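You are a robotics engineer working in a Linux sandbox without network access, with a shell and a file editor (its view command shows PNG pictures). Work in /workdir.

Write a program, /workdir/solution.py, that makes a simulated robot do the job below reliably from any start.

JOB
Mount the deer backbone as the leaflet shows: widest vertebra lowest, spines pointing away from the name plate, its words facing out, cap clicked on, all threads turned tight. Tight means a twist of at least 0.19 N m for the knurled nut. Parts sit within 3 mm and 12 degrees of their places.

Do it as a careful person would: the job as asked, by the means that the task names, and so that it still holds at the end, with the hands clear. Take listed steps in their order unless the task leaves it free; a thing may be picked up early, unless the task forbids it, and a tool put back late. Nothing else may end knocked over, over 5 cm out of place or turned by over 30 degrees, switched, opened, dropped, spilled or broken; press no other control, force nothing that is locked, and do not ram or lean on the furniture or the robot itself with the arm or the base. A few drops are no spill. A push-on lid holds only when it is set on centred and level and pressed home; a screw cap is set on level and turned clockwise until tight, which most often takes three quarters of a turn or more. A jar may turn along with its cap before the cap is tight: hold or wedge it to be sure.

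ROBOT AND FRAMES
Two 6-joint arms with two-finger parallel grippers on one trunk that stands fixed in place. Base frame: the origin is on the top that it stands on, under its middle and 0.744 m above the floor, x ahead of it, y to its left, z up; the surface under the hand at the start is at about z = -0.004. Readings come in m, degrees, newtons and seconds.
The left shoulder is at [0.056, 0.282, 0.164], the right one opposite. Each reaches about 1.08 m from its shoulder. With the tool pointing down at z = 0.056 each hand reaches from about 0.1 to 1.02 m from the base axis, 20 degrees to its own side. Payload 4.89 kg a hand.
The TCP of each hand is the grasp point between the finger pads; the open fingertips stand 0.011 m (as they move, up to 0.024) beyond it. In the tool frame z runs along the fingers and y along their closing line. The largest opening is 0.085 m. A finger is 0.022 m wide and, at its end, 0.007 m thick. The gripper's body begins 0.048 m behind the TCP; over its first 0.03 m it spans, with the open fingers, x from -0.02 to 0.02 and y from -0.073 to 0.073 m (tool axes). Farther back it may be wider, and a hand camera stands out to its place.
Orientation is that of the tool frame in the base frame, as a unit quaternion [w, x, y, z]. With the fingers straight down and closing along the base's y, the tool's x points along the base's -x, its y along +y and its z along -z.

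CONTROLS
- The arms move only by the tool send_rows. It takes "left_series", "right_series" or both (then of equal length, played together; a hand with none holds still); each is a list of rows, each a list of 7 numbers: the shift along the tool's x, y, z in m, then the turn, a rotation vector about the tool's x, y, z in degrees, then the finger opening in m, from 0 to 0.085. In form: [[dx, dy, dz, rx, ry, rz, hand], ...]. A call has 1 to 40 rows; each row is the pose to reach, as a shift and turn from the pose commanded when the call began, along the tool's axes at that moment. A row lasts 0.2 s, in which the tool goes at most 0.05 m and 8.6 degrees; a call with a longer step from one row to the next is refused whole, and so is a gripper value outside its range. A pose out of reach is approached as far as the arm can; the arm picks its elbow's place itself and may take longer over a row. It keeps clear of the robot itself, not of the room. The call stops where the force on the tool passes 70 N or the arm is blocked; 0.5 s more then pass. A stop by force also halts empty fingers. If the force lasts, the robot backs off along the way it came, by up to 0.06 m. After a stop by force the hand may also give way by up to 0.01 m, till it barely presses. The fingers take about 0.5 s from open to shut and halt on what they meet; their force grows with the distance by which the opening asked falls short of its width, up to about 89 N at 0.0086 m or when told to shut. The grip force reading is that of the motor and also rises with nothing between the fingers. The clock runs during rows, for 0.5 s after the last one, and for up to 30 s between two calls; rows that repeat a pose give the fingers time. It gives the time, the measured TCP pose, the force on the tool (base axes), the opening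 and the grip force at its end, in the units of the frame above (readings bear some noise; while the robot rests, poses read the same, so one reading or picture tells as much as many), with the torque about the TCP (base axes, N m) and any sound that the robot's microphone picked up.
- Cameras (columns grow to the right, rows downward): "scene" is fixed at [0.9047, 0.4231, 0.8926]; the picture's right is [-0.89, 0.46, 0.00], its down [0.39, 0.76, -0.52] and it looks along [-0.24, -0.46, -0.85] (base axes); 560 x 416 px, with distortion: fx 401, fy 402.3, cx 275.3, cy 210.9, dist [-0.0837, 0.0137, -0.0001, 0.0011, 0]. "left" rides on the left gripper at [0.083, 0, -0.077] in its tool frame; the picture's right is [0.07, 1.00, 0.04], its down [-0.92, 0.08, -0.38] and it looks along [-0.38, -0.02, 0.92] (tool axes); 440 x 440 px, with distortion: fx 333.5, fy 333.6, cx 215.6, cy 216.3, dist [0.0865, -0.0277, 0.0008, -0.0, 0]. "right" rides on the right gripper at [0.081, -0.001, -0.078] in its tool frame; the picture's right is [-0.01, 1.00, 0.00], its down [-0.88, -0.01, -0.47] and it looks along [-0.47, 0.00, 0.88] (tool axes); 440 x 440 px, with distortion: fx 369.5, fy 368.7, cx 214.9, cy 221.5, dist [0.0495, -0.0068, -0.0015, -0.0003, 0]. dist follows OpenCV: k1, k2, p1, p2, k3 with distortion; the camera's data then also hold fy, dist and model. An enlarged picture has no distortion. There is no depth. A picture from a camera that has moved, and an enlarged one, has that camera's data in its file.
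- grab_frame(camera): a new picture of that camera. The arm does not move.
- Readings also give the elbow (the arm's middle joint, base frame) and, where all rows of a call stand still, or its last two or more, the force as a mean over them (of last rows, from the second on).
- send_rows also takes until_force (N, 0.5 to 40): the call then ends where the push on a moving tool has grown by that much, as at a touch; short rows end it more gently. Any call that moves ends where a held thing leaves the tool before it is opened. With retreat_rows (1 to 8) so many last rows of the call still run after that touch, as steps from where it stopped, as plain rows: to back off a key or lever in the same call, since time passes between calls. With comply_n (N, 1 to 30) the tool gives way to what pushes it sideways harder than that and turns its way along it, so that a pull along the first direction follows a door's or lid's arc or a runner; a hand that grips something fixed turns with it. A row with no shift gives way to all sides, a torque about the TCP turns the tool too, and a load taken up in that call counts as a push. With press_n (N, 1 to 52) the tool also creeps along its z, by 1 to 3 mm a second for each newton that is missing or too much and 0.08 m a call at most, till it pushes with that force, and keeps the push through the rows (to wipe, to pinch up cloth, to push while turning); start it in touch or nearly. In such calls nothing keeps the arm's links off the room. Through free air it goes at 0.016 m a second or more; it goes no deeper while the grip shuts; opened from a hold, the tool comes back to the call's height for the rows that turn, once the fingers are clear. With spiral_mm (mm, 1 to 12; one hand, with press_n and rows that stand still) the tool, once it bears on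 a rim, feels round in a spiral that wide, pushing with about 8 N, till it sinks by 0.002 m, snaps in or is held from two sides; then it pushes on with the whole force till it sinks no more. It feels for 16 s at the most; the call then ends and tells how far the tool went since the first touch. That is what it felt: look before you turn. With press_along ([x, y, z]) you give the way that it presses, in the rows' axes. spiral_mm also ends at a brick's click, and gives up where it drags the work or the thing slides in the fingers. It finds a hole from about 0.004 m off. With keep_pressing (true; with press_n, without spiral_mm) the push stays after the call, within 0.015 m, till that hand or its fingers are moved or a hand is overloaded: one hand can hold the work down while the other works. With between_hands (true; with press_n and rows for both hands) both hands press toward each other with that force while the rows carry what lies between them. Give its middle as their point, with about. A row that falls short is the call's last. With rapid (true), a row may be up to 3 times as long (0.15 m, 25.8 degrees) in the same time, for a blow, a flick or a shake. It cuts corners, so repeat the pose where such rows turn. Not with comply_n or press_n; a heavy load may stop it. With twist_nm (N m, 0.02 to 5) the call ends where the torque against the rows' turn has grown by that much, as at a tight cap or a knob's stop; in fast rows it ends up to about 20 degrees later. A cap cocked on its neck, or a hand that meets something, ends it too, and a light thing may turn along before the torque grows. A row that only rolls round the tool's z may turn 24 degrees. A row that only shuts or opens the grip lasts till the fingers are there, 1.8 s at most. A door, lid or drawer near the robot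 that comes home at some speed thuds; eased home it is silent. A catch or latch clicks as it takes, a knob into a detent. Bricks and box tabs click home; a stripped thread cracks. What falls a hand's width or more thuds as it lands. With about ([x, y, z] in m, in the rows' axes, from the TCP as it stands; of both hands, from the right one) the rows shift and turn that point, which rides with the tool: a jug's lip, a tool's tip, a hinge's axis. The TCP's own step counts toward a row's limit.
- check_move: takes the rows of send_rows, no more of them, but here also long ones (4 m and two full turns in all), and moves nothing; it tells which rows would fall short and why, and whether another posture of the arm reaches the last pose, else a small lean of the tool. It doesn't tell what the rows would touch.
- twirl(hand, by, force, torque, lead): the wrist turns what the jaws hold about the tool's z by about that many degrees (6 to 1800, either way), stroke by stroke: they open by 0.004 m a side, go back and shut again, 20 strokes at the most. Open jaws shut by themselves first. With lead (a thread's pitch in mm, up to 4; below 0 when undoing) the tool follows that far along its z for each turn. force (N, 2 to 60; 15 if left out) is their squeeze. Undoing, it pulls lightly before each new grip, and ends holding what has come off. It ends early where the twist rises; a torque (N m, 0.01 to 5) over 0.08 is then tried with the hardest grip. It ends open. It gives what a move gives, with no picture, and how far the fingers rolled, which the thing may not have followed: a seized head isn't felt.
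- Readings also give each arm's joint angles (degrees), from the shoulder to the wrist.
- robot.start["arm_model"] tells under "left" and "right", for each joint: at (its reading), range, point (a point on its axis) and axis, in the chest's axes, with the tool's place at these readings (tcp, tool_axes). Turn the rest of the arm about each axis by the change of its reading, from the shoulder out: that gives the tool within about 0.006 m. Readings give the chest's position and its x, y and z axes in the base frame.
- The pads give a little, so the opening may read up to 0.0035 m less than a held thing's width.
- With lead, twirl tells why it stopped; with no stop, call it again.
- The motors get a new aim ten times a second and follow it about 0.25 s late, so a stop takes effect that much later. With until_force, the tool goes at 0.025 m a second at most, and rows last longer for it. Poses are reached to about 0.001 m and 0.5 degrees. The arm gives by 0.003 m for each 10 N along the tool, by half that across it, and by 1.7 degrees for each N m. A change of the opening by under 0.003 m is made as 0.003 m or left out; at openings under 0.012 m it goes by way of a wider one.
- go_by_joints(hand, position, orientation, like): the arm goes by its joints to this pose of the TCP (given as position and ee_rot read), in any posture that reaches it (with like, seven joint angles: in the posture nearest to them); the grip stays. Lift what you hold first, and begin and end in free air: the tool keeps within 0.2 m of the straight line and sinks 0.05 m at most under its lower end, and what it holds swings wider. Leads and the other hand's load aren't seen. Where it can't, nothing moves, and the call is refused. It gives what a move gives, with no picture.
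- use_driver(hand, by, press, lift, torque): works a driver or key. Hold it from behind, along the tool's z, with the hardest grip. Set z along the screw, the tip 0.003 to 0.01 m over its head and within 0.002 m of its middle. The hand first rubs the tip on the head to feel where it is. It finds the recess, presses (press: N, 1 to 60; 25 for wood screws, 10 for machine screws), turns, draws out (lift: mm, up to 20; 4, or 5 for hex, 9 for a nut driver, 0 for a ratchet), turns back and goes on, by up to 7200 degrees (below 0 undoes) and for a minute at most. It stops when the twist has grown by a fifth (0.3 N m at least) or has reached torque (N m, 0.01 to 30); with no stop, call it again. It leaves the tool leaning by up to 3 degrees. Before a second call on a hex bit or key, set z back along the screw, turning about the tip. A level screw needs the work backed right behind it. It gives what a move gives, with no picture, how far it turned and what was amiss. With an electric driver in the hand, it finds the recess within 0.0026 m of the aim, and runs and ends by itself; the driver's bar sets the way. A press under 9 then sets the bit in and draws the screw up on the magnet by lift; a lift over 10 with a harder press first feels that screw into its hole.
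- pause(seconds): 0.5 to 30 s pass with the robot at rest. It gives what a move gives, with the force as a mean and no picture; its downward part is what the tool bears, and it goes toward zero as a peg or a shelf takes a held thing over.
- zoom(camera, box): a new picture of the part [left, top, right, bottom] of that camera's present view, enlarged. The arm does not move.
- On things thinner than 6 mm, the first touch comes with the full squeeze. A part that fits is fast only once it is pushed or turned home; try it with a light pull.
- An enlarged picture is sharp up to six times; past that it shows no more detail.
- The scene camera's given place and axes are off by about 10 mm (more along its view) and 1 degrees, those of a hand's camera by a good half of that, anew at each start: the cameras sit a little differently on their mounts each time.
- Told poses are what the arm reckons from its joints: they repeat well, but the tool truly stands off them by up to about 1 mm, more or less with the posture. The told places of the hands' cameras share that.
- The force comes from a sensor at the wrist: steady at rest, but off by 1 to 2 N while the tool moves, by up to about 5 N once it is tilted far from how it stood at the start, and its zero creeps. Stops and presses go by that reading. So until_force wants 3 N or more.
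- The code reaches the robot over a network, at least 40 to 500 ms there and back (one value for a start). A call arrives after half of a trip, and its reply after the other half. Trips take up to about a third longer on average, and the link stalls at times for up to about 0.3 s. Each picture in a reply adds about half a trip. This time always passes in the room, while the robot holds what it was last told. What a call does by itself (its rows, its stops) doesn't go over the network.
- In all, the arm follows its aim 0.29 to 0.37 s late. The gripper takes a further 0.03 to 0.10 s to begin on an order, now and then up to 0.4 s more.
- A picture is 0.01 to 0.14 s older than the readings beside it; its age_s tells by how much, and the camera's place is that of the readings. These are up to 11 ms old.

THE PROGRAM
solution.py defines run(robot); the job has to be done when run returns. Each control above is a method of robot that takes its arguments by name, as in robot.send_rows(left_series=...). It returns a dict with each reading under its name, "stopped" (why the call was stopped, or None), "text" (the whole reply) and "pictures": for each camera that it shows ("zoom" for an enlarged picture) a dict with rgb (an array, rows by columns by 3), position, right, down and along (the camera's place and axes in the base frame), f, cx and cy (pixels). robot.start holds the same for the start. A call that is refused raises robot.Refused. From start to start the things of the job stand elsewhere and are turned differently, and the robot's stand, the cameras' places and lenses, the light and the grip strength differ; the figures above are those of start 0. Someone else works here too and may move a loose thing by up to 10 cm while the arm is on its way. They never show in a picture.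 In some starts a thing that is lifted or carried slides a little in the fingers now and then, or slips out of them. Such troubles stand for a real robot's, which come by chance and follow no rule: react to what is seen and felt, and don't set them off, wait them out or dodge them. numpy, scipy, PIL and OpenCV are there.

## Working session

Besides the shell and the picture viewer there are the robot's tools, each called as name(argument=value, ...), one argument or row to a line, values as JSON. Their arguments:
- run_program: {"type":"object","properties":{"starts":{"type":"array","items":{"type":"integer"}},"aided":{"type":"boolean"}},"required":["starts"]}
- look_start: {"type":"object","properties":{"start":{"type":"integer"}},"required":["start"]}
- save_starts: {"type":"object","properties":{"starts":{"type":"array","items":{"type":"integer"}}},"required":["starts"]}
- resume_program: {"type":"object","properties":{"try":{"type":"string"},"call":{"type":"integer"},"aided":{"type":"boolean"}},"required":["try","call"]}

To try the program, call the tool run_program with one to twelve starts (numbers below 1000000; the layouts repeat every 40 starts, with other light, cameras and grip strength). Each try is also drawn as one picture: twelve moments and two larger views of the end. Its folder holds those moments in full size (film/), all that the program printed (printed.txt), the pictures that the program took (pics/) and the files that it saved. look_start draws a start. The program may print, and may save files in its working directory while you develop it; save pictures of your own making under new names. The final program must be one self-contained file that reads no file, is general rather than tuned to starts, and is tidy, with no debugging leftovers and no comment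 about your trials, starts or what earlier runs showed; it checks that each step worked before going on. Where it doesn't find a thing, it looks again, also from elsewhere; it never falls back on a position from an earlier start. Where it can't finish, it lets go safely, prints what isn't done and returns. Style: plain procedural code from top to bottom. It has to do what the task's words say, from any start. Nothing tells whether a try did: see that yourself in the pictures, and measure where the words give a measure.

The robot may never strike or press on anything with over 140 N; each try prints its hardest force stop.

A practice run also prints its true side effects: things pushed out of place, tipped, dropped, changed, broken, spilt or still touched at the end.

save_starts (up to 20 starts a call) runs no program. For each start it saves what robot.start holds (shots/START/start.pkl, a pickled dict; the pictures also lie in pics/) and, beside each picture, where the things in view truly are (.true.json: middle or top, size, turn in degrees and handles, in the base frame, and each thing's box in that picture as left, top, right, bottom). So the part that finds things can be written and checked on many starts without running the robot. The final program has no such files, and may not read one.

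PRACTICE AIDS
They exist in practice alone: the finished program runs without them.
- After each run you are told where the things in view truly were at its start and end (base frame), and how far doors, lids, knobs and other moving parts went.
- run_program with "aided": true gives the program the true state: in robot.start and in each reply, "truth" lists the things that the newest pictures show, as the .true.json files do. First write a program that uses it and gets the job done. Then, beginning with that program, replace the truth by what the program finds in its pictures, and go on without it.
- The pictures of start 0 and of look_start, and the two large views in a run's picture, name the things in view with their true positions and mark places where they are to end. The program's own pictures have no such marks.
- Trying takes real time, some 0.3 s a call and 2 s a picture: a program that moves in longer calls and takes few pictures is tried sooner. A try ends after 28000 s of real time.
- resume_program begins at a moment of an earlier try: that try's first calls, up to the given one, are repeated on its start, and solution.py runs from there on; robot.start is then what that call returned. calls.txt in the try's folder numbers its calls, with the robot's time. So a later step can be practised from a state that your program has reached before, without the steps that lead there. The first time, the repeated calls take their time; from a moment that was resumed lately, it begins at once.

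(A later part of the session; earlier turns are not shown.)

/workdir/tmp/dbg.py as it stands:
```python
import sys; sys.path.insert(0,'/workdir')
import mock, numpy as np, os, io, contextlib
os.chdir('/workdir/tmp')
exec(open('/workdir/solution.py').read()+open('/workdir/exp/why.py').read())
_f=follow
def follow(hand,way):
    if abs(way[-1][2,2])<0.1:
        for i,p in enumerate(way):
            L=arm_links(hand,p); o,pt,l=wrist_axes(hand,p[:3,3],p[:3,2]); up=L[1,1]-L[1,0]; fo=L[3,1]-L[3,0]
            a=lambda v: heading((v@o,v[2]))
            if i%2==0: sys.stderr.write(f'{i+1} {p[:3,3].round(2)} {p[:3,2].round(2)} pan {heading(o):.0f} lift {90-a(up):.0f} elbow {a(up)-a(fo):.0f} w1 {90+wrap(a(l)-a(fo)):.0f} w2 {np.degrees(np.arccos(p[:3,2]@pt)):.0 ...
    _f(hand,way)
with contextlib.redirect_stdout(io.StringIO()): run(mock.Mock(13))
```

```bash
cd /workdir && ls && ls runs | tail -20 && cat build.sh tq.sh && wc -l src/*.py
```

```text
__pycache__
all.sh
build.sh
dev.py
ds.py
ed.py
exp
lg.sh
lv.py
mock.py
mont.py
mx.sh
old
opt.py
pics
res.py
runs
shots
sim.py
solution.py
src
start0
tmp
tq.sh
028_start123
028_start124
028_start125
028_start127
028_start128
029_start124
030_start124
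031_start125
031_start128
031_start129
031_start130
031_start131
031_start133
032_start125
033_start134
033_start135
033_start136
033_start138
033_start139
033_start142
#!/bin/bash
# build.sh            -> clean solution;  build.sh dbg [exp.py] -> with the development log
cd /workdir; if [ "$1" = dbg ]; then cat src/*.py $2 exp/dbg.py > solution.py; else cat src/*.py > solution.py; fi; python -m py_compile solution.py && wc -l solution.py
#!/bin/bash
# tq.sh RUN_START...: tightening and cap press traces
for r in "$@"; do d=runs/${r%_*}_start${r#*_}; echo "== $r"
python - $d <<'P'
import re,sys
mode=None; out=''
for l in open(sys.argv[1]+'/log.txt'):
    if re.search(r'\d +tighten_nut',l): mode='spin'; out+='\n T:'; n=0
    if re.search(r'\d +click_cap',l): mode='cap0'; out+='\n C:'
    if re.search(r' bear_down',l) and '=' not in l and mode in('spin','cap0'):
        out+=f' strokes {n} G{g} ' if mode=='spin' else ''; mode={'spin':'t','cap0':'c'}[mode]; p0=p
    if '= tighten' in l or '= click_cap' in l: mode=None
    q=re.search(r' \. [lr] (\d+) (.*?)<([-\d.]+) ([-\d.]+) ([-\d.]+).* G ([\d.]+) F \[(.*?)\] Q ([-\d.]+) (\w*)',l)
    if q:
        p=[float(q[k]) for k in (3,4,5)]; F=eval(q[7]); g=q[6]
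        if mode=='spin' and 'twist' in l: n+=1
        if mode=='t' and q[1]=='3' and p[2]<p0[2]+3: out+=f'{p[2]-p0[2]:.1f}/{F[2]:.0f}/{q[8]} '
        if mode=='c' and q[1]=='1' and (F[2]>50 or q[9] or 28<F[2]<33): out+=f'({p[0]-p0[0]:.1f},{p[1]-p0[1]:.1f},{p[2]-p0[2]:.1f})F{F[0]:.0f},{F[1]:.0f},{F[2]:.0f}{q[9]} '
print(out[1:])
P
done
   103 src/a_base.py
   195 src/b_things.py
   384 src/c_arm.py
   101 src/d_look.py
   177 src/e_fit.py
   251 src/f_find.py
   236 src/g_survey.py
   213 src/h_plan.py
    92 src/i_leaflet.py
   488 src/j_work.py
  2240 total
```

```bash
cd /workdir && ./tq.sh 033_134 033_135 033_136 033_138 033_139 033_142 2>&1 | cut -c1-220 | head -150
```

```text
== 033_134
 T: strokes 8 G76.5 0.0/2/0.11 0.0/1/0.2 0.0/2/0.21 0.0/0/0.3 0.0/0/0.31 0.0/0/-0.19 
 C:(0.3,-0.2,-1.4)F1,-3,16snap 
== 033_135
 T: strokes 8 G65.7 0.0/-0/0.13 0.0/-0/0.16 0.0/-0/0.19 -0.1/-0/0.23 -0.1/0/0.26 -0.1/-0/0.27 -0.1/-0/-0.14 
 C:(0.0,-0.4,-1.2)F0,-2,11snap 
== 033_136
 T: strokes 7 G33.7 0.0/-1/0.02 0.0/-0/0.09 0.0/-0/0.26 0.0/-1/0.28 0.0/-1/-0.08 
 C:(1.2,0.7,-1.6)F0,0,22snap 
== 033_138
 T: strokes 6 G41.9 -0.1/2/0.29 -0.1/4/0.11 -0.1/5/0.19 -0.2/1/0.24 -0.2/1/0.48 -0.2/1/-0.1 
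 C:(0.2,-0.7,-0.6)F-1,-1,30 (0.6,-1.3,-1.7)F-3,1,44snap 
== 033_139
 T: strokes 8 G33.3 0.0/0/0.1 0.0/0/0.14 0.0/0/0.14 0.0/0/0.17 0.0/0/0.23 0.0/-0/0.26 0.0/0/0.29 0.0/1/-0.2 
 C:(0.2,0.0,-1.6)F-1,2,22snap 
== 033_142
 T: strokes 8 G39.8 0.0/1/0.05 0.0/1/0.1 0.0/1/0.11 -0.1/1/0.12 -0.1/0/0.14 0.0/0/0.1 0.0/1/0.23 -0.1/1/0.27 -0.1/1/-0.26 
 C:(0.9,-0.3,-1.5)F-2,-0,26snap 
```

```bash
cd /workdir && cat src/j_work.py
```

```text
# ---------------------------------------------------------------- picking up and setting down

SQUEEZE = 5 * MM


def is_holding(hand):
    return opening(hand) > state['gap'][hand] + 1.5 * MM


def view_radius(part):
    return max(size(part)) / 2 + 0.02


def look_closely(hand, part, azimuth):
    """Find the part anew from above, after a miss from elsewhere. Find the board's edge too, if it lies near."""
    point, radius = centre(part), view_radius(part) + 0.005
    state['gap'][hand] = WIDE_OPEN
    if part['kind'] == 'plate' and lean(part['pose'][:3, 2]) < 45:
        front = heading(-part['pose'][:3, 1]) + np.array([0, -15, 15, -30, 30, -45, 45, -55, 55])
        options = [(0.25, (30,), front[:3]), (0.25, (30, 22), front[:7]), (0.42, (30, 22), front[:7]), (0.42, (35,), front)]
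    else:
        slants = (30, 20) if part['kind'] == 'nut' and is_upside_down(part, part['pose']) else (0, 15, 30)
        options = [(0.23, slants[:1], (azimuth,)), (0.23, slants), (0.42,)]
    first = misses_near(point) % len(options)
    views = (look(hand, point, radius, *option, most_hidden=share)
             for share in (0.15, 0.35, 1.0) for option in options[first:] + options[:first])
    view = next(filter(None, views), None)
    if view is None:
        raise Trouble(f"the hand cannot get over the {part['name']}")
    if beyond('board', point) > -0.02:
        refit_board([take(hand)])
    score, pose = best_fit(part, [part['pose']], view, 0.008, 1)
    lose(part)
    note([(score + 0.08 * is_upside_down(part, pose), part, pose)] + recognise([part['kind']], view, project(view, point)))
    if part['pose'] is None:
        state['misses'].append(point)
        raise Trouble(f"the {part['name']} is not where it was")
    part['seen_by'].append(hand)
    return view


def measure_hold(hand, part, guess):
    """The part's pose in the tool's frame, from a picture of it between the fingers; None if it isn't seen there."""
    radius = max(size(part)[0 if part['kind'] == 'plate' else 1:]) / 2 + 0.013
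    view = take(hand, centre(part, tool(hand) @ guess), radius)
    view['told'] = inverse(view['tool']) @ view['told']
    pose, support = fit(part, guess, [view], (3 * MM, 1 * MM, 2 * MM, 6, 8, 6), 0.007)
    pose, support = fit(part, pose, [view], (3 * MM, 1 * MM, 2 * MM, 6, 8, 6))
    if support[0] < 0.3:
        return None
    if part['name'] in STACK and np.degrees(np.linalg.norm(pose[:3, 2] - guess[:3, 2])) < 2:
        level = shift(*(centre(part, pose) - centre(part, guess))) @ guess
        pose, support = fit(part, level, [view], (2 * MM, 1 * MM, 1 * MM, 0, 0, 6))
    return pose


def pick_up(hand, part, grasp, top_view):
    """Take the part and lift it. Gives its pose in the tool's frame."""
    state['gap'][hand] = grasp['gap']
    travel_to(hand, above(part['pose'] @ grasp['pose'], 0.06))
    pose, support = either_way_up(part, [top_view, take(hand, centre(part), view_radius(part))])
    if support[1] < 0.4:
        lose(part)
        raise Trouble(f"the {part['name']} is not where it was")
    if apart(pose, part['pose'])[1] > 90:
        put(part, pose)
        raise Trouble(f"the {part['name']} lies the other way up")
    part['pose'], goal = pose, pose @ grasp['pose']
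    if clearance(hand, goal, grasp['gap'], obstacles(part['name'])) < 0.3 * MM or floor_room(part, pose, grasp, MM) < 0.1 * MM:
        raise Trouble(f"there is no room for the fingers round the {part['name']}")
    pinpoint(hand, above(goal, 0.035))
    slide(hand, above(goal, 5 * MM), 0.004, until_force=4)['stopped'] or slide(hand, goal, 0.0015, until_force=4)
    if apart(tool(hand), goal)[0] > 3 * MM:
        raise Trouble(f"the fingers met something on their way to the {part['name']}")
    if is_flat_plate(part, pose):
        set_gap(hand, grasp['width'] + 5 * MM)
        lower(hand, goal)
    expected = inverse(tool(hand)) @ pose
    held = measure_hold(hand, part, expected)
    if held is None or np.linalg.norm(centre(part, held) - centre(part, expected)) > 4 * MM:
        raise Trouble(f"the {part['name']} has moved")
    set_gap(hand, grasp['width'] - SQUEEZE)
    if not is_holding(hand) or opening(hand) > grasp['width'] + 3 * MM:
        raise Trouble(f"the fingers did not close on the {part['name']} properly")
    x, _, z = centre(part, held)
    held = shift(*([x, centre(part, inverse(grasp['pose']))[1], z] - centre(part, expected))) @ expected
    points = cloud_of(part, held)[:, :3]
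    state['load'][hand] = np.array([points.min(0), points.max(0)])
    lose(part)
    if slide(hand, above(goal, 0.06), 0.015)['stopped'] or not is_holding(hand):
        raise Trouble(f"the {part['name']} did not come along")
    return held


def let_go(hand, gap, rise):
    set_gap(hand, gap)
    state['load'][hand] = None
    slide(hand, above(state['aim'][hand], rise), 0.02)


def lower(hand, goal):
    """Go down to the goal and a little past it, or till the load touches."""
    if not slide(hand, shift(z=5 * MM) @ goal, 0.004, until_force=4)['stopped']:
        slide(hand, shift(z=-12 * MM) @ goal, 0.6 * MM, until_force=3)


def set_down(hand, part, grasp, held, rest):
    travel_to(hand, shift(z=0.04) @ rest @ inverse(held))
    seen = measure_hold(hand, part, held)
    lower(hand, rest @ inverse(held if seen is None else seen))
    put(part, rest)
    let_go(hand, grasp['gap'], 0.06)


def set_aside(hand, part, grasp):
    """Put down a part that could not be mounted: in a free place if one can be reached, else right below the hand."""
    try:
        search('stand')
        cloud, places = obstacles(), free_rests(part, tool(hand)[:3, 3], ATTITUDES[part['kind']][0])
        goals = [shift(z=0.05) @ rest @ grasp['pose'] for rests in places for rest in rests
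                 if strain(hand, picking_poses(rest, grasp), grasp['gap'], cloud) < 3]
        travel(hand, sorted(goals, key=lambda goal: effort(hand, goal)))
    finally:
        lose(part, tool(hand) @ inverse(grasp['pose']))
        if is_holding(hand):
            lower(hand, shift(z=state['board_z'] + 0.025 - tool(hand)[2, 3]) @ state['aim'][hand])
        let_go(hand, grasp['gap'], 0.06)


# ---------------------------------------------------------------- mounting

def measure_stand(hand, point, radius, others=()):
    """Fit the stand to pictures of its slate and of the place that matters now, which has the last word."""
    stand, others = things['stand'], riders(things['stand']['pose']) + list(others)
    pose = upright([*stand['pose'][:2, 3], state['stand_z'][hand]], heading(stand['pose'][:3, 0]))
    views = [take(hand, point, radius), take(hand, pose[:3, 3] + 0.02 * EZ, 0.1)]
    pose, support = fit(stand, pose, views, (5 * MM, 5 * MM, 0.4 * MM, 0, 0, 4), 0.01, others)
    if support.max() < 0.25:
        lose(stand)
        raise Trouble('the stand is not where it was')
    pose, support = fit(stand, pose, views[:1], (1 * MM, 1 * MM, 0.3 * MM, 0, 0, 0.3), 0.0, others)
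    put(stand, pose)


def measure_nut(hand, others=()):
    """Place the stand by the nut on its rod. Gives how far the nut is above its seat."""
    nut, stand, below = things['nut'], things['stand'], (things[STACK[-2]], things[STACK[-2]]['pose'])
    view = take(hand, rod_tip() - 0.012 * EZ, 0.032)
    pose, support = fit(nut, nut['pose'], [view], (2 * MM, 2 * MM, 2 * MM, 0, 0, 0), 0.008, [(stand, stand['pose']), below, *others])
    if support[0] < 0.22:
        lose(stand)
        raise Trouble('the stand is not where it was')
    offset = pose[:3, 3] - nut['pose'][:3, 3]
    put(stand, shift(*offset[:2]) @ stand['pose'])
    return offset[2]


def line_up(hand, part, held, spin):
    """Measure the part in the hand and its goal. Gives the tool's pose at the entry, and the part's in the tool."""
    travel_to(hand, spying(part, things['stand']['pose'] @ entry(part) @ turn(EZ, spin) @ inverse(held)))
    held, rise = measure_hold(hand, part, held), 0.0
    if held is None:
        raise Trouble(f"the {part['name']} does not sit right between the fingers")
    in_hand = [(part, tool(hand) @ held)]
    if part['kind'] == 'cap':
        rise = measure_nut(hand, in_hand)
    elif part['kind'] == 'plate':
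        measure_stand(hand, (things['stand']['pose'] @ entry(part))[:3, 3], 0.05, in_hand)
    else:
        measure_stand(hand, rod_tip() - 0.015 * EZ, 0.025, in_hand)
    return shift(z=rise) @ things['stand']['pose'] @ entry(part) @ turn(EZ, spin) @ inverse(held), held


def feel_down(hand, goal, way, enough, step, push, radius):
    """Go this way down from the goal. Where the load catches too soon, back off and try again a little to the side.

    Tells whether it got deep enough.
    """
    for x, y, _ in [(0, 0, 0), *ring(radius, 0, 7)[[0, 3, 6, 2, 5, 1, 4]]]:
        if x or y:
            slide(hand, shift(x, y, tool(hand)[2, 3] - goal[2, 3] + 2.5 * MM) @ goal)
        slide(hand, shift(x, y, -way) @ goal, step, until_force=push)
        if goal[2, 3] - tool(hand)[2, 3] > enough:
            return True
    return False


def thread(hand, part, grasp, held, goal, radius):
    """Take the part down from its entry and open the fingers. Tells whether it is off the hand."""
    kind, way = part['kind'], way_down(part, inverse(held))
    slide(hand, shift(z=0.012) @ goal, 0.015)
    pinpoint(hand, shift(z=2.5 * MM) @ goal, 0.3 * MM)
    if feel_down(hand, goal, 6 * MM, 4 * MM, 0.8 * MM, {'plate': 10, 'nut': 6, 'cap': 6}.get(kind, 3.5), radius):
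        if kind in ('bone', 'disc'):
            feel_down(hand, goal, way, PAST_SHOULDER, 2.5 * MM, 6, 0.8 * MM)
        else:
            slide(hand, shift(z=-way - 2 * MM * (kind != 'nut')) @ goal, way / 9, until_force=6)
    if not is_holding(hand):
        return True
    seen = held if kind == 'cap' else measure_hold(hand, part, held)
    if seen is None or apart(held, seen)[1] > 12:
        return False
    depth = (goal @ held - tool(hand) @ seen)[2, 3]
    if depth < (0.02 if kind == 'bone' else 0.6 * way):
        return False
    set_gap(hand, grasp['gap'])
    if kind == 'bone' and depth < PAST_SHOULDER:
        hanging = measure_hold(hand, part, seen)
        if hanging is not None and apart(hanging, seen)[0] < 5 * MM:
            set_gap(hand, grasp['width'] - SQUEEZE)
            return not is_holding(hand)
    return True


def insert(hand, part, grasp, held, spin):
    """Put the part on the rod or into the slot, feeling for the opening if it doesn't go in at once."""
    for radius in (1.0, 1.3, 2.0, 1.0):
        goal, held = line_up(hand, part, held, spin)
        try:
            if thread(hand, part, grasp, held, goal, radius * MM):
                state['load'][hand], state['gap'][hand] = None, grasp['gap']
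                return
        finally:
            slide(hand, shift(z=goal[2, 3] + 0.02 - tool(hand)[2, 3]) @ state['aim'][hand], 0.004 if is_holding(hand) else 0.02)
    raise Trouble(f"the {part['name']} would not go on")


def is_seated(hand, part):
    """Whether the part is seen in its place, within its play: from where the hand is or else from some side."""
    stand = things['stand']
    pose = stand['pose'] @ seat(part) @ shift(z=NUT_THREAD * (part['kind'] == 'nut'))
    others = [(stand, stand['pose'])] + [rider for rider in riders(stand['pose']) if rider[0] is not part]
    point, radius, front = centre(part, pose), view_radius(part), heading(-pose[:3, 1])
    sides = (look(hand, point, radius, 0.25, (50, 35), front + side + np.arange(-45, 46, 15)) for side in (0, 120, 240))
    for view in filter(None, itertools.chain([take(hand, point, radius)], sides)):
        for yaw in (0, 4, -4, 8, -8):
            found, support = fit(part, pose @ turn(EZ, yaw), [view], (0.7 * MM, 0.7 * MM, 3 * MM, 1, 1, 4), 0.004, others)
            if support[0] > 0.42 and apart(found, pose)[0] < 3 * MM:
                return True
    return False


def try_mounting(part):
    """One try at a part. It may only get as far as a better place on the board."""
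    search('stand')
    search(part['name'])
    plan = make_plan(part)
    hand = plan['hand'] if plan else min(state['stand_z'], key=lambda hand: -SIDE[hand] * centre(part)[1])
    if plan and hinders(things['leaflet']['pose'], hand, plan['poses']):
        refuge = leaflet_refuge(plan)
        return part['movable'].clear() if refuge is None else move_leaflet(refuge)
    if hand not in state['stand_z']:
        calibrate(hand)
    view = look_closely(hand, part, heading(plan['poses'][0][:3, 0]) if plan else 0)
    plan = make_plan(part)
    if plan is None:
        raise Trouble(f"no hand can take the {part['name']} where it lies")
    hand, grasp = plan['hand'], plan['grasp']
    if hand not in part['seen_by'] or hinders(things['leaflet']['pose'], hand, plan['poses']):
        return
    try:
        held = pick_up(hand, part, grasp, view)
        if 'rest' in plan:
            return set_down(hand, part, grasp, held, plan['rest'])
        insert(hand, part, grasp, held, plan['spin'])
    except Trouble:
        part['failed'].append((hand, grasp['pose']))
        if state['load'][hand] is not None and is_holding(hand):
            set_aside(hand, part, grasp)
        else:
            if state['load'][hand] is not None:
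                lose(part, tool(hand) @ inverse(grasp['pose']))
            let_go(hand, grasp['gap'], 0.06)
        raise
    if not is_seated(hand, part):
        lose(part, things['stand']['pose'] @ seat(part))
        raise Trouble(f"the {part['name']} is not seen in its place")
    part['mounted'], part['pose'] = True, things['stand']['pose'] @ seat(part)


def persist(step, record, key, tries):
    """Repeat a step till it has noted under this key that it worked. Tells whether it did."""
    for _ in range(tries):
        try:
            step()
        except Trouble as trouble:
            print('Trouble:', trouble)
        if record.get(key):
            return True
    return False


# ---------------------------------------------------------------- tightening the nut and clicking the cap on

# For each try at the nut: the twist to reach, in N m (0.19 is asked for), and the push as a share of the grip.
TIGHTENINGS = ((0.27, 0.33), (0.25, 0.5), (0.23, 0.22), (0.21, 0.33), (0.2, 0.15))
STROKE = 2 * (ROLL_LIMIT - 7)
STAND_OFF = shift(z=-0.05)


def over_rod(hand, z, roll):
    return rolled_pose(hand, np.r_[rod_tip()[:2], z], -EZ, roll)


def hover_over_rod(hands, height, roll):
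    """Bring the first of these hands that can work there over the rod, and measure the stand. Gives that hand."""
    for hand in hands:
        state['gap'][hand] = WIDE_OPEN
        if not hinders(things['leaflet']['pose'], hand, [over_rod(hand, rod_tip()[2], 0)]) and travel(
                hand, [over_rod(hand, rod_tip()[2] + height, roll)]):
            measure_stand(hand, rod_tip() - 0.015 * EZ, 0.025)
            return hand
    raise Trouble('no hand can get over the rod')


def steadying_poses(hand):
    """Where this hand's shut fingers can bear on a corner of the slate while the other turns the nut; the roomiest first."""
    other, cloud, options = OTHER[hand], obstacles('stand'), []
    sweep = np.vstack([arm_cloud(other, over_rod(other, rod_tip()[2] + height, roll))
                       for height in (0, 0.05) for roll in range(-160, 161, 40)])
    corners = carry(things['stand']['pose'], state['scale'] * rectangle(0.115, 0.076, SLATE_TOP))
    for corner, azimuth, tilt in itertools.product(corners, range(0, 360, 15), (-28, -36, 45, 55)):
        pose = hand_down(corner, azimuth, tilt) @ shift(0.011 * np.sign(tilt), 0, -fingertip(0))
        poses = pose, pose @ STAND_OFF
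        room = min(clearance(hand, each, 0.0, cloud) for each in poses)
        if room > 7 * MM and (leeway := min(cloud_distance(arm_cloud(hand, each), sweep) for each in poses)) > 0.025:
            options.append((3 * min(room, 0.014) + min(leeway, 0.05), pose))
    return [pose for _, pose in sorted(options, key=lambda option: -option[0])]


def steady_stand(hand, poses):
    """Hold the stand down in the first of these poses that the hand can get to. Gives that pose; None if there is none."""
    set_gap(hand, 0.0)
    for pose in poses[:8]:
        if withdraw(hand, [pose @ STAND_OFF]):
            lower(hand, pose)
            if apart(tool(hand), pose)[0] < 5 * MM:
                play(hand, [state['aim'][hand]] * 8, press_n=18, press_along=(-pose[2, :3]).tolist(), keep_pressing=True)
                state['aim'][hand] = shift(z=-5 * MM) @ tool(hand)  # the arm gives so much under the push
                return pose
            slide(hand, pose @ STAND_OFF, 0.01)
    return None


def twist(hand):
    return state['read'][hand + '_ft_torque'][2]


def has_clicked():
    return 'click' in state['heard'] or 'snap' in state['heard']


def bear_down(hand, newtons, free_force, way):
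    """Press down till the hand pushes so hard, has sunk this way or hears a click."""
    floor, clicked = tool(hand)[2, 3] - way, has_clicked()
    for _ in range(60):
        missing = newtons - (force(hand)[2] - free_force)
        if missing < 1 or tool(hand)[2, 3] < floor or has_clicked() != clicked:
            break
        aim = shift(z=-np.clip(GIVE * missing, 0.8 * MM, 2 * MM)) @ state['aim'][hand]
        if slide(hand, aim)['stopped']:
            break
        state['aim'][hand] = aim


def spin_nut(hand, start, width):
    """Turn the nut down, stroke by stroke from this pose, till it meets the stack."""
    for _ in range(20):
        pinpoint(hand, start)
        free_twist = twist(hand)
        set_gap(hand, width - SQUEEZE)
        if not is_holding(hand):
            raise Trouble('the nut is not between the fingers')
        if roll_by(hand, STROKE, twist_nm=0.07)['stopped']:
            roll_by(hand, 6)
        seated = twist(hand) - free_twist > 0.055
        set_gap(hand, width + 9 * MM)
        roll_by(hand, wrist_roll(hand, start) - wrist_roll(hand, tool(hand)))
        if seated:
            break


def is_reached(twists, wanted):
    """Single readings scatter: two have to reach the twist wanted, or four come near it."""
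    return sorted(twists)[-2] >= wanted or sorted(twists)[-4] >= (wanted + 0.2) / 2


def turn_nut(hand, wanted, share):
    """Spin the nut down, then turn it on while bearing on it. Tells whether it took the twist wanted.

    The push helps to keep the stand put. The pads have to carry it besides the twist, so it is a share of what the grip gives.
    """
    nut = things['nut']
    width = size(nut)[0]
    z = things['stand']['pose'][2, 3] + seat(nut)[2, 3] + 6 * MM + fingertip(width)
    start, state['gap'][hand] = over_rod(hand, z, -STROKE / 2), width + 9 * MM
    try:
        pinpoint(hand, shift(z=0.025) @ start)
        if slide(hand, start, 0.004, until_force=4)['stopped']:
            raise Trouble('the fingers met something on their way to the nut')
        spin_nut(hand, start, width)
        free_force, free_twist = force(hand)[2], twist(hand)
        set_gap(hand, 0.0)
        level = state['aim'][hand][2, 3]
        bear_down(hand, share * min(state['read'][hand + '_grip_force'], 55), free_force, 1.5 * MM)
        twists = [0.0] * 4
        while len(twists) < 20 and not is_reached(twists, wanted) and tool(hand)[2, 3] > z - 4 * MM:
            roll_by(hand, 6 if twists[-1] < wanted else 2)
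            twists.append(twist(hand) - free_twist)
        roll_by(hand, -1)
        slide(hand, shift(z=level - state['aim'][hand][2, 3]) @ state['aim'][hand], 0.003)
    finally:
        let_go(hand, width + 0.02, 0.045)
    return is_reached(twists, wanted)


def tighten_nut(wanted, share):
    """One hand turns the nut tight. The other, if there is room for it, keeps the stand from turning along."""
    search('stand')
    options = {hand: steadying_poses(OTHER[hand]) for hand in state['stand_z']}
    hand = hover_over_rod(sorted(options, key=lambda hand: -len(options[hand])), 0.045, -STROKE / 2)
    hold = steady_stand(OTHER[hand], options[hand])
    try:
        measure_stand(hand, rod_tip() - 0.015 * EZ, 0.025)
        reached = turn_nut(hand, wanted, share * (hold is None))
    finally:
        if hold is not None:
            slide(OTHER[hand], shift(z=8 * MM) @ hold, 0.003)
            slide(OTHER[hand], hold @ STAND_OFF, 0.01)
    things['nut']['tight'] = reached and abs(measure_nut(hand)) < 2.5 * MM
    state['heard'] = ''
    lose(things['stand'])


def click_cap():
    """Press the cap home with the palm, the open fingers on either side of the top vertebra.

    The microphone may miss the click, but no push fit withstands the whole push.
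    """
    cap = things['cap']
    search('stand')
    hand = hover_over_rod(sorted(state['stand_z'], key=lambda hand: np.linalg.norm(tool(hand)[:3, 3] - rod_tip())), 0.06, 0)
    measure_nut(hand, [(cap, cap['pose'])])
    z, cloud = cap['pose'][2, 3] + size(cap)[2] - PALM, obstacles('cap', 'nut', 'stand')
    goal = max((over_rod(hand, z, roll) for roll in range(-120, 121, 15)), key=lambda pose: clearance(hand, pose, WIDE_OPEN, cloud))
    pinpoint(hand, shift(z=0.085) @ goal)
    free_force = force(hand)[2]
    try:
        if slide(hand, shift(z=8 * MM) @ goal, 0.005, until_force=4)['stopped']:
            raise Trouble('the hand met something on its way to the cap')
        slide(hand, shift(z=-12 * MM) @ goal, 1.5 * MM, until_force=4)
        bear_down(hand, 55, free_force, 8 * MM)
        bear_down(hand, 15, free_force, 2 * MM)
        pressed = has_clicked() or force(hand)[2] - free_force > 52
    finally:
        slide(hand, shift(z=0.1) @ goal, 0.008)
    cap['clicked'] = pressed and is_seated(hand, cap)


# ---------------------------------------------------------------- the job

def put_leaflet_back():
    """Slide the leaflet home, or as far toward it as one grip can."""
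    leaflet = things['leaflet']
    measure_leaflet()
    if apart(leaflet['pose'], leaflet['home'])[0] > 0.02:
        stops = leaflet_path(leaflet['home'])[:0:-1]
        move_leaflet(next((stop for stop in stops if any(leaflet_grips(leaflet_path(stop)))), stops[0]))
    leaflet['back'] = apart(leaflet['pose'], leaflet['home'])[0] <= 0.02


def run(robot):
    wake_up(robot)
    nut, cap, leaflet = things['nut'], things['cap'], things['leaflet']
    if persist(survey, state, 'surveyed', 1):
        for part in map(things.get, PARTS):
            if not persist(functools.partial(try_mounting, part), part, 'mounted', 14):
                break
            if part is nut and not any(persist(functools.partial(tighten_nut, *way), nut, 'tight', 1) for way in TIGHTENINGS):
                break
            if part is cap:
                persist(click_cap, cap, 'clicked', 3)
        persist(put_leaflet_back, leaflet, 'back', 5)
    persist(stand_back, state, 'clear', 2)
    undone = [f'the {name} is not mounted' for name in PARTS if not things[name]['mounted']]
    undone += [words for done, words in ((nut.get('tight'), 'the nut is not tight'), (cap.get('clicked'), 'the cap has not clicked'),
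                                         (leaflet.get('back'), 'the leaflet was not seen back in its place')) if not done]
    print('Not done: ' + '; '.join(undone) if undone else 'The backbone is mounted.')
```

```bash
cd /workdir; grep -h TROUBLE runs/033*/log.txt | cut -c1-200; grep -c steady_stand runs/033*/log.txt; for r in runs/033*; do tail -1 $r/calls.txt | cut -c1-200; done
```

```text
  532.5 c271     TROUBLE the vertebra 5 is not where it was
  536.1 c273   TROUBLE the vertebra 5 is not where it was
  298.8 c126     TROUBLE the vertebra 1 is not where it was
  301.8 c128   TROUBLE the vertebra 1 is not where it was
  855.8 c419     TROUBLE there is no room for the fingers round the cork disc 5
  858.7 c421   TROUBLE there is no room for the fingers round the cork disc 5
  864.9 c425     TROUBLE there is no room for the fingers round the cork disc 5
  867.8 c427   TROUBLE there is no room for the fingers round the cork disc 5
runs/033_start134/log.txt:2
runs/033_start135/log.txt:2
runs/033_start136/log.txt:2
runs/033_start138/log.txt:2
runs/033_start139/log.txt:2
runs/033_start142/log.txt:2
543 1055.7 s send_rows
612 1190.4 s send_rows
675 1324.7 s send_rows
609 1098.8 s send_rows
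607 1072.9 s send_rows
600 1183.5 s send_rows
```

```bash
cd /workdir && ./build.sh dbg && diff -r src old/src14 && echo same; ps aux | grep -c "sim.py"; df -h /workdir | tail -1
```

```text
2359 solution.py
same
1
/dev/vda        252G   15G   68G  18% /
```

run_program(
  starts=[140,141,143,149,165,160],
)

```text
start 140: the program ran to its end; ended at 1243 s after 574 calls; force stops 0; side effects: none; picture: runs/034_start140/film.png
truly, at the start (base frame, m): slate specimen stand middle [0.441, -0.188, 0.122], turned -96.0 degrees; loin vertebra middle [0.469, -0.53, 0.015], turned -34.0 degrees; cork disc middle [0.622, -0.02, 0.012], turned 97.0 degrees; loin vertebra middle [0.608, -0.477, 0.015], turned -90.0 degrees; cork disc middle [0.63, 0.039, 0.012], turned 89.0 degrees; loin vertebra middle [0.407, -0.348, 0.014], turned -69.0 degrees; cork disc middle [0.639, 0.098, 0.012], turned -107.0 degrees; loin vertebra middle [0.543, -0.603, 0.014], turned 64.0 degrees; cork disc middle [0.556, -0.011, 0.012], turned 87.0 degrees; loin vertebra middle [0.352, -0.526, 0.014], turned -56.0 degrees; cork disc middle [0.566, 0.043, 0.012], turned -117.0 degrees; loin vertebra middle [0.663, -0.137, 0.005], turned 13.0 degrees; name plate middle [0.621, -0.126, 0.016], turned -107.0 degrees; knurled nut middle [0.601, -0.2, 0.008], turned -54.0 degrees; acorn cap middle [0.658, 0.193, 0.0], turned 23.0 degrees; backbone leaflet middle [0.192, -0.104, 0.125], turned 84.0 degrees
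truly, at the end (base frame, m): slate specimen stand middle [0.443, -0.193, 0.122], turned -96.0 degrees; loin vertebra middle [0.457, -0.194, 0.045], turned -94.0 degrees; cork disc middle [0.443, -0.193, 0.095], turned 79.0 degrees; loin vertebra middle [0.456, -0.194, 0.079], turned -97.0 degrees; cork disc middle [0.443, -0.193, 0.158], turned 72.0 degrees; loin vertebra middle [0.457, -0.194, 0.111], turned -96.0 degrees; cork disc middle [0.443, -0.192, 0.188], turned -138.0 degrees; loin vertebra middle [0.458, -0.195, 0.143], turned -98.0 degrees; cork disc middle [0.443, -0.193, 0.062], turned 61.0 degrees; loin vertebra middle [0.458, -0.194, 0.173], turned -96.0 degrees; cork disc middle [0.443, -0.192, 0.127], turned -137.0 degrees; loin vertebra middle [0.459, -0.195, 0.203], turned -97.0 degrees; name plate middle [0.403, -0.189, 0.038], turned -96.0 degrees; knurled nut middle [0.443, -0.193, 0.221], turned -77.0 degrees; acorn cap middle [0.443, -0.193, 0.243], turned 119.0 degrees
The backbone is mounted.
t 1242.5 calls 574 views 197 cpu 347

start 141: the program ran to its end; ended at 1233 s after 625 calls; force stops 0; side effects: none; picture: runs/034_start141/film.png
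truly, at the start (base frame, m): slate specimen stand middle [0.423, 0.048, 0.128], turned -97.0 degrees; loin vertebra middle [0.37, -0.244, 0.02], turned 119.0 degrees; cork disc middle [0.631, 0.114, 0.017], turned 95.0 degrees; loin vertebra middle [0.618, -0.21, 0.02], turned 9.0 degrees; cork disc middle [0.634, 0.173, 0.017], turned 101.0 degrees; loin vertebra middle [0.467, -0.218, 0.019], turned -85.0 degrees; cork disc middle [0.639, 0.238, 0.017], turned -103.0 degrees; loin vertebra middle [0.513, -0.429, 0.019], turned -80.0 degrees; cork disc middle [0.559, 0.12, 0.017], turned 87.0 degrees; loin vertebra middle [0.604, -0.372, 0.018], turned -2.0 degrees; cork disc middle [0.567, 0.178, 0.017], turned 62.0 degrees; loin vertebra middle [0.369, -0.385, 0.018], turned -27.0 degrees; name plate middle [0.608, 0.041, 0.021], turned -107.0 degrees; knurled nut middle [0.474, -0.123, 0.013], turned 51.0 degrees; acorn cap middle [0.499, 0.263, 0.013], turned 132.0 degrees; backbone project board middle [0.508, -0.094, 0.006], turned 86.0 degrees
truly, at the end (base frame, m): slate specimen stand middle [0.421, 0.046, 0.128], turned -97.0 degrees; loin vertebra middle [0.435, 0.045, 0.051], turned -99.0 degrees; cork disc middle [0.421, 0.047, 0.134], turned 89.0 degrees; loin vertebra middle [0.436, 0.044, 0.085], turned -99.0 degrees; cork disc middle [0.421, 0.047, 0.165], turned 82.0 degrees; loin vertebra middle [0.435, 0.045, 0.118], turned -98.0 degrees; cork disc middle [0.421, 0.046, 0.196], turned -140.0 degrees; loin vertebra middle [0.436, 0.045, 0.15], turned -97.0 degrees; cork disc middle [0.422, 0.047, 0.068], turned 72.0 degrees; loin vertebra middle [0.436, 0.044, 0.181], turned -98.0 degrees; cork disc middle [0.421, 0.047, 0.102], turned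 56.0 degrees; loin vertebra middle [0.437, 0.044, 0.211], turned -98.0 degrees; name plate middle [0.381, 0.052, 0.043], turned -97.0 degrees; knurled nut middle [0.421, 0.046, 0.229], turned -117.0 degrees; acorn cap middle [0.421, 0.046, 0.251], turned 143.0 degrees
The backbone is mounted.
t 1233.3 calls 625 views 211 cpu 261

start 143: the program ran to its end; ended at 1167 s after 583 calls; force stops 0; side effects: none; picture: runs/034_start143/film.png
truly, at the start (base frame, m): slate specimen stand middle [0.684, -0.123, 0.124], turned -77.0 degrees; loin vertebra middle [0.458, -0.255, 0.015], turned 45.0 degrees; cork disc middle [0.639, 0.236, 0.011], turned 73.0 degrees; loin vertebra middle [0.587, -0.375, 0.014], turned -139.0 degrees; cork disc middle [0.629, 0.301, 0.011], turned -111.0 degrees; loin vertebra middle [0.501, -0.123, 0.014], turned -32.0 degrees; cork disc middle [0.628, 0.362, 0.011], turned -98.0 degrees; loin vertebra middle [0.738, -0.294, 0.014], turned -64.0 degrees; cork disc middle [0.57, 0.227, 0.011], turned -84.0 degrees; loin vertebra middle [0.594, -0.238, 0.013], turned 39.0 degrees; cork disc middle [0.564, 0.296, 0.011], turned -92.0 degrees; loin vertebra middle [0.726, -0.407, 0.006], turned -156.0 degrees; name plate middle [0.645, 0.14, 0.017], turned -85.0 degrees; knurled nut middle [0.456, 0.195, 0.007], turned -21.0 degrees; acorn cap middle [0.506, 0.293, 0.008], turned -56.0 degrees; backbone project board middle [0.55, 0.01, 0.0], turned 95.0 degrees
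truly, at the end (base frame, m): slate specimen stand middle [0.684, -0.123, 0.124], turned -77.0 degrees; loin vertebra middle [0.698, -0.12, 0.046], turned -76.0 degrees; cork disc middle [0.685, -0.123, 0.063], turned 113.0 degrees; loin vertebra middle [0.699, -0.12, 0.08], turned -77.0 degrees; cork disc middle [0.684, -0.123, 0.13], turned -46.0 degrees; loin vertebra middle [0.699, -0.119, 0.114], turned -75.0 degrees; cork disc middle [0.684, -0.122, 0.193], turned -55.0 degrees; loin vertebra middle [0.7, -0.119, 0.146], turned -77.0 degrees; cork disc middle [0.685, -0.123, 0.097], turned -14.0 degrees; loin vertebra middle [0.7, -0.119, 0.177], turned -77.0 degrees; cork disc middle [0.684, -0.123, 0.162], turned -49.0 degrees; loin vertebra middle [0.7, -0.119, 0.208], turned -77.0 degrees; name plate middle [0.644, -0.132, 0.038], turned -77.0 degrees; knurled nut middle [0.684, -0.123, 0.227], turned -151.0 degrees; acorn cap middle [0.684, -0.123, 0.249], turned 143.0 degrees
Trouble: the nut has moved
Trouble: the nut is not where it was
The backbone is mounted.
t 1166.8 calls 583 views 203 cpu 249

start 149: the program ran to its end; ended at 1154 s after 647 calls; force stops 0; side effects: none; picture: runs/034_start149/film.png
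truly, at the start (base frame, m): slate specimen stand middle [0.433, -0.038, 0.122], turned -169.0 degrees; loin vertebra middle [0.507, -0.453, 0.018], turned -56.0 degrees; cork disc middle [0.611, 0.115, 0.014], turned 93.0 degrees; loin vertebra middle [0.654, -0.267, 0.017], turned -156.0 degrees; cork disc middle [0.605, 0.172, 0.014], turned -93.0 degrees; loin vertebra middle [0.46, -0.247, 0.017], turned 127.0 degrees; cork disc middle [0.601, 0.236, 0.014], turned -90.0 degrees; loin vertebra middle [0.534, -0.378, 0.016], turned 16.0 degrees; cork disc middle [0.548, 0.115, 0.014], turned -114.0 degrees; loin vertebra middle [0.642, -0.409, 0.016], turned -155.0 degrees; cork disc middle [0.542, 0.174, 0.014], turned -98.0 degrees; loin vertebra middle [0.458, -0.354, 0.015], turned 137.0 degrees; name plate middle [0.6, 0.014, 0.019], turned -100.0 degrees; knurled nut middle [0.443, 0.149, 0.01], turned -127.0 degrees; acorn cap middle [0.556, 0.314, 0.002], turned 107.0 degrees; backbone project board middle [0.521, -0.098, 0.004], turned 93.0 degrees
truly, at the end (base frame, m): slate specimen stand middle [0.435, -0.037, 0.122], turned -169.0 degrees; loin vertebra middle [0.437, -0.051, 0.047], turned -172.0 degrees; cork disc middle [0.435, -0.037, 0.096], turned 66.0 degrees; loin vertebra middle [0.437, -0.051, 0.08], turned -169.0 degrees; cork disc middle [0.435, -0.037, 0.158], turned -118.0 degrees; loin vertebra middle [0.438, -0.052, 0.112], turned -168.0 degrees; cork disc middle [0.435, -0.037, 0.188], turned -129.0 degrees; loin vertebra middle [0.438, -0.052, 0.143], turned -169.0 degrees; cork disc middle [0.434, -0.038, 0.064], turned -165.0 degrees; loin vertebra middle [0.438, -0.052, 0.173], turned -169.0 degrees; cork disc middle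 [0.435, -0.037, 0.128], turned -111.0 degrees; loin vertebra middle [0.438, -0.053, 0.202], turned -169.0 degrees; name plate middle [0.427, 0.002, 0.04], turned -168.0 degrees; knurled nut middle [0.435, -0.037, 0.22], turned 76.0 degrees; acorn cap middle [0.435, -0.037, 0.241], turned -29.0 degrees
Trouble: the vertebra 3 is not where it was
The backbone is mounted.
t 1154.3 calls 647 views 210 cpu 205

start 165: the program ran to its end; ended at 1198 s after 645 calls; force stops 0; side effects: none; picture: runs/034_start165/film.png
truly, at the start (base frame, m): slate specimen stand middle [0.532, -0.033, 0.12], turned -91.0 degrees; loin vertebra middle [0.428, -0.458, 0.015], turned -73.0 degrees; cork disc middle [0.626, 0.075, 0.011], turned -93.0 degrees; loin vertebra middle [0.55, -0.315, 0.014], turned -9.0 degrees; cork disc middle [0.637, 0.135, 0.011], turned 62.0 degrees; loin vertebra middle [0.513, -0.491, 0.014], turned 88.0 degrees; cork disc middle [0.648, 0.196, 0.011], turned -80.0 degrees; loin vertebra middle [0.441, -0.251, 0.014], turned 46.0 degrees; cork disc middle [0.559, 0.089, 0.011], turned -80.0 degrees; loin vertebra middle [0.385, -0.082, 0.013], turned -167.0 degrees; cork disc middle [0.572, 0.143, 0.011], turned -125.0 degrees; loin vertebra middle [0.347, -0.171, 0.013], turned -110.0 degrees; name plate middle [0.606, -0.018, 0.017], turned -101.0 degrees; knurled nut middle [0.484, 0.099, 0.007], turned 56.0 degrees; acorn cap middle [0.618, 0.296, -0.001], turned 99.0 degrees; backbone project board middle [0.483, -0.112, 0.001], turned 79.0 degrees
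truly, at the end (base frame, m): slate specimen stand middle [0.533, -0.033, 0.12], turned -90.0 degrees; loin vertebra middle [0.546, -0.034, 0.045], turned -91.0 degrees; cork disc middle [0.533, -0.033, 0.094], turned -98.0 degrees; loin vertebra middle [0.547, -0.034, 0.078], turned -93.0 degrees; cork disc middle [0.533, -0.033, 0.156], turned 56.0 degrees; loin vertebra middle [0.547, -0.034, 0.11], turned -89.0 degrees; cork disc middle [0.533, -0.034, 0.186], turned -109.0 degrees; loin vertebra middle [0.548, -0.033, 0.141], turned -90.0 degrees; cork disc middle [0.533, -0.034, 0.062], turned -84.0 degrees; loin vertebra middle [0.548, -0.033, 0.171], turned -91.0 degrees; cork disc middle [0.533, -0.033, 0.126], turned -147.0 degrees; loin vertebra middle [0.549, -0.034, 0.201], turned -91.0 degrees; name plate middle [0.493, -0.033, 0.037], turned -90.0 degrees; knurled nut middle [0.533, -0.033, 0.219], turned -87.0 degrees; acorn cap middle [0.533, -0.033, 0.24], turned -146.0 degrees
Trouble: the vertebra 4 has moved
The backbone is mounted.
t 1198.2 calls 645 views 210 cpu 831

start 160: the program ran to its end; ended at 1041 s after 611 calls; force stops 0; side effects: none; picture: runs/034_start160/film.png
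truly, at the start (base frame, m): slate specimen stand middle [0.494, -0.058, 0.131], turned -166.0 degrees; loin vertebra middle [0.609, -0.375, 0.019], turned 121.0 degrees; cork disc middle [0.585, 0.167, 0.015], turned 105.0 degrees; loin vertebra middle [0.707, -0.226, 0.019], turned 108.0 degrees; cork disc middle [0.57, 0.23, 0.015], turned 111.0 degrees; loin vertebra middle [0.512, -0.251, 0.018], turned -163.0 degrees; cork disc middle [0.558, 0.292, 0.015], turned 118.0 degrees; loin vertebra middle [0.687, -0.443, 0.018], turned -63.0 degrees; cork disc middle [0.518, 0.153, 0.015], turned 113.0 degrees; loin vertebra middle [0.647, 0.023, 0.017], turned -45.0 degrees; cork disc middle [0.509, 0.216, 0.015], turned -83.0 degrees; loin vertebra middle [0.393, 0.023, 0.017], turned 158.0 degrees; name plate middle [0.619, 0.08, 0.02], turned -74.0 degrees; acorn cap middle [0.436, 0.294, 0.012], turned 168.0 degrees; backbone project board middle [0.532, -0.071, 0.005], turned 103.0 degrees
truly, at the end (base frame, m): slate specimen stand middle [0.494, -0.059, 0.131], turned -166.0 degrees; loin vertebra middle [0.497, -0.073, 0.051], turned -168.0 degrees; cork disc middle [0.494, -0.059, 0.103], turned 83.0 degrees; loin vertebra middle [0.497, -0.073, 0.086], turned -168.0 degrees; cork disc middle [0.494, -0.06, 0.169], turned 81.0 degrees; loin vertebra middle [0.497, -0.074, 0.12], turned -169.0 degrees; cork disc middle [0.494, -0.059, 0.2], turned 68.0 degrees; loin vertebra middle [0.498, -0.074, 0.152], turned -167.0 degrees; cork disc middle [0.494, -0.059, 0.068], turned 79.0 degrees; loin vertebra middle [0.498, -0.075, 0.184], turned -165.0 degrees; cork disc middle [0.494, -0.059, 0.136], turned -113.0 degrees; loin vertebra middle [0.497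, -0.075, 0.215], turned -167.0 degrees; name plate middle [0.484, -0.018, 0.043], turned -166.0 degrees; knurled nut middle [0.494, -0.059, 0.234], turned -142.0 degrees; acorn cap middle [0.494, -0.059, 0.257], turned -173.0 degrees
The backbone is mounted.
t 1040.9 calls 611 views 195 cpu 178
```

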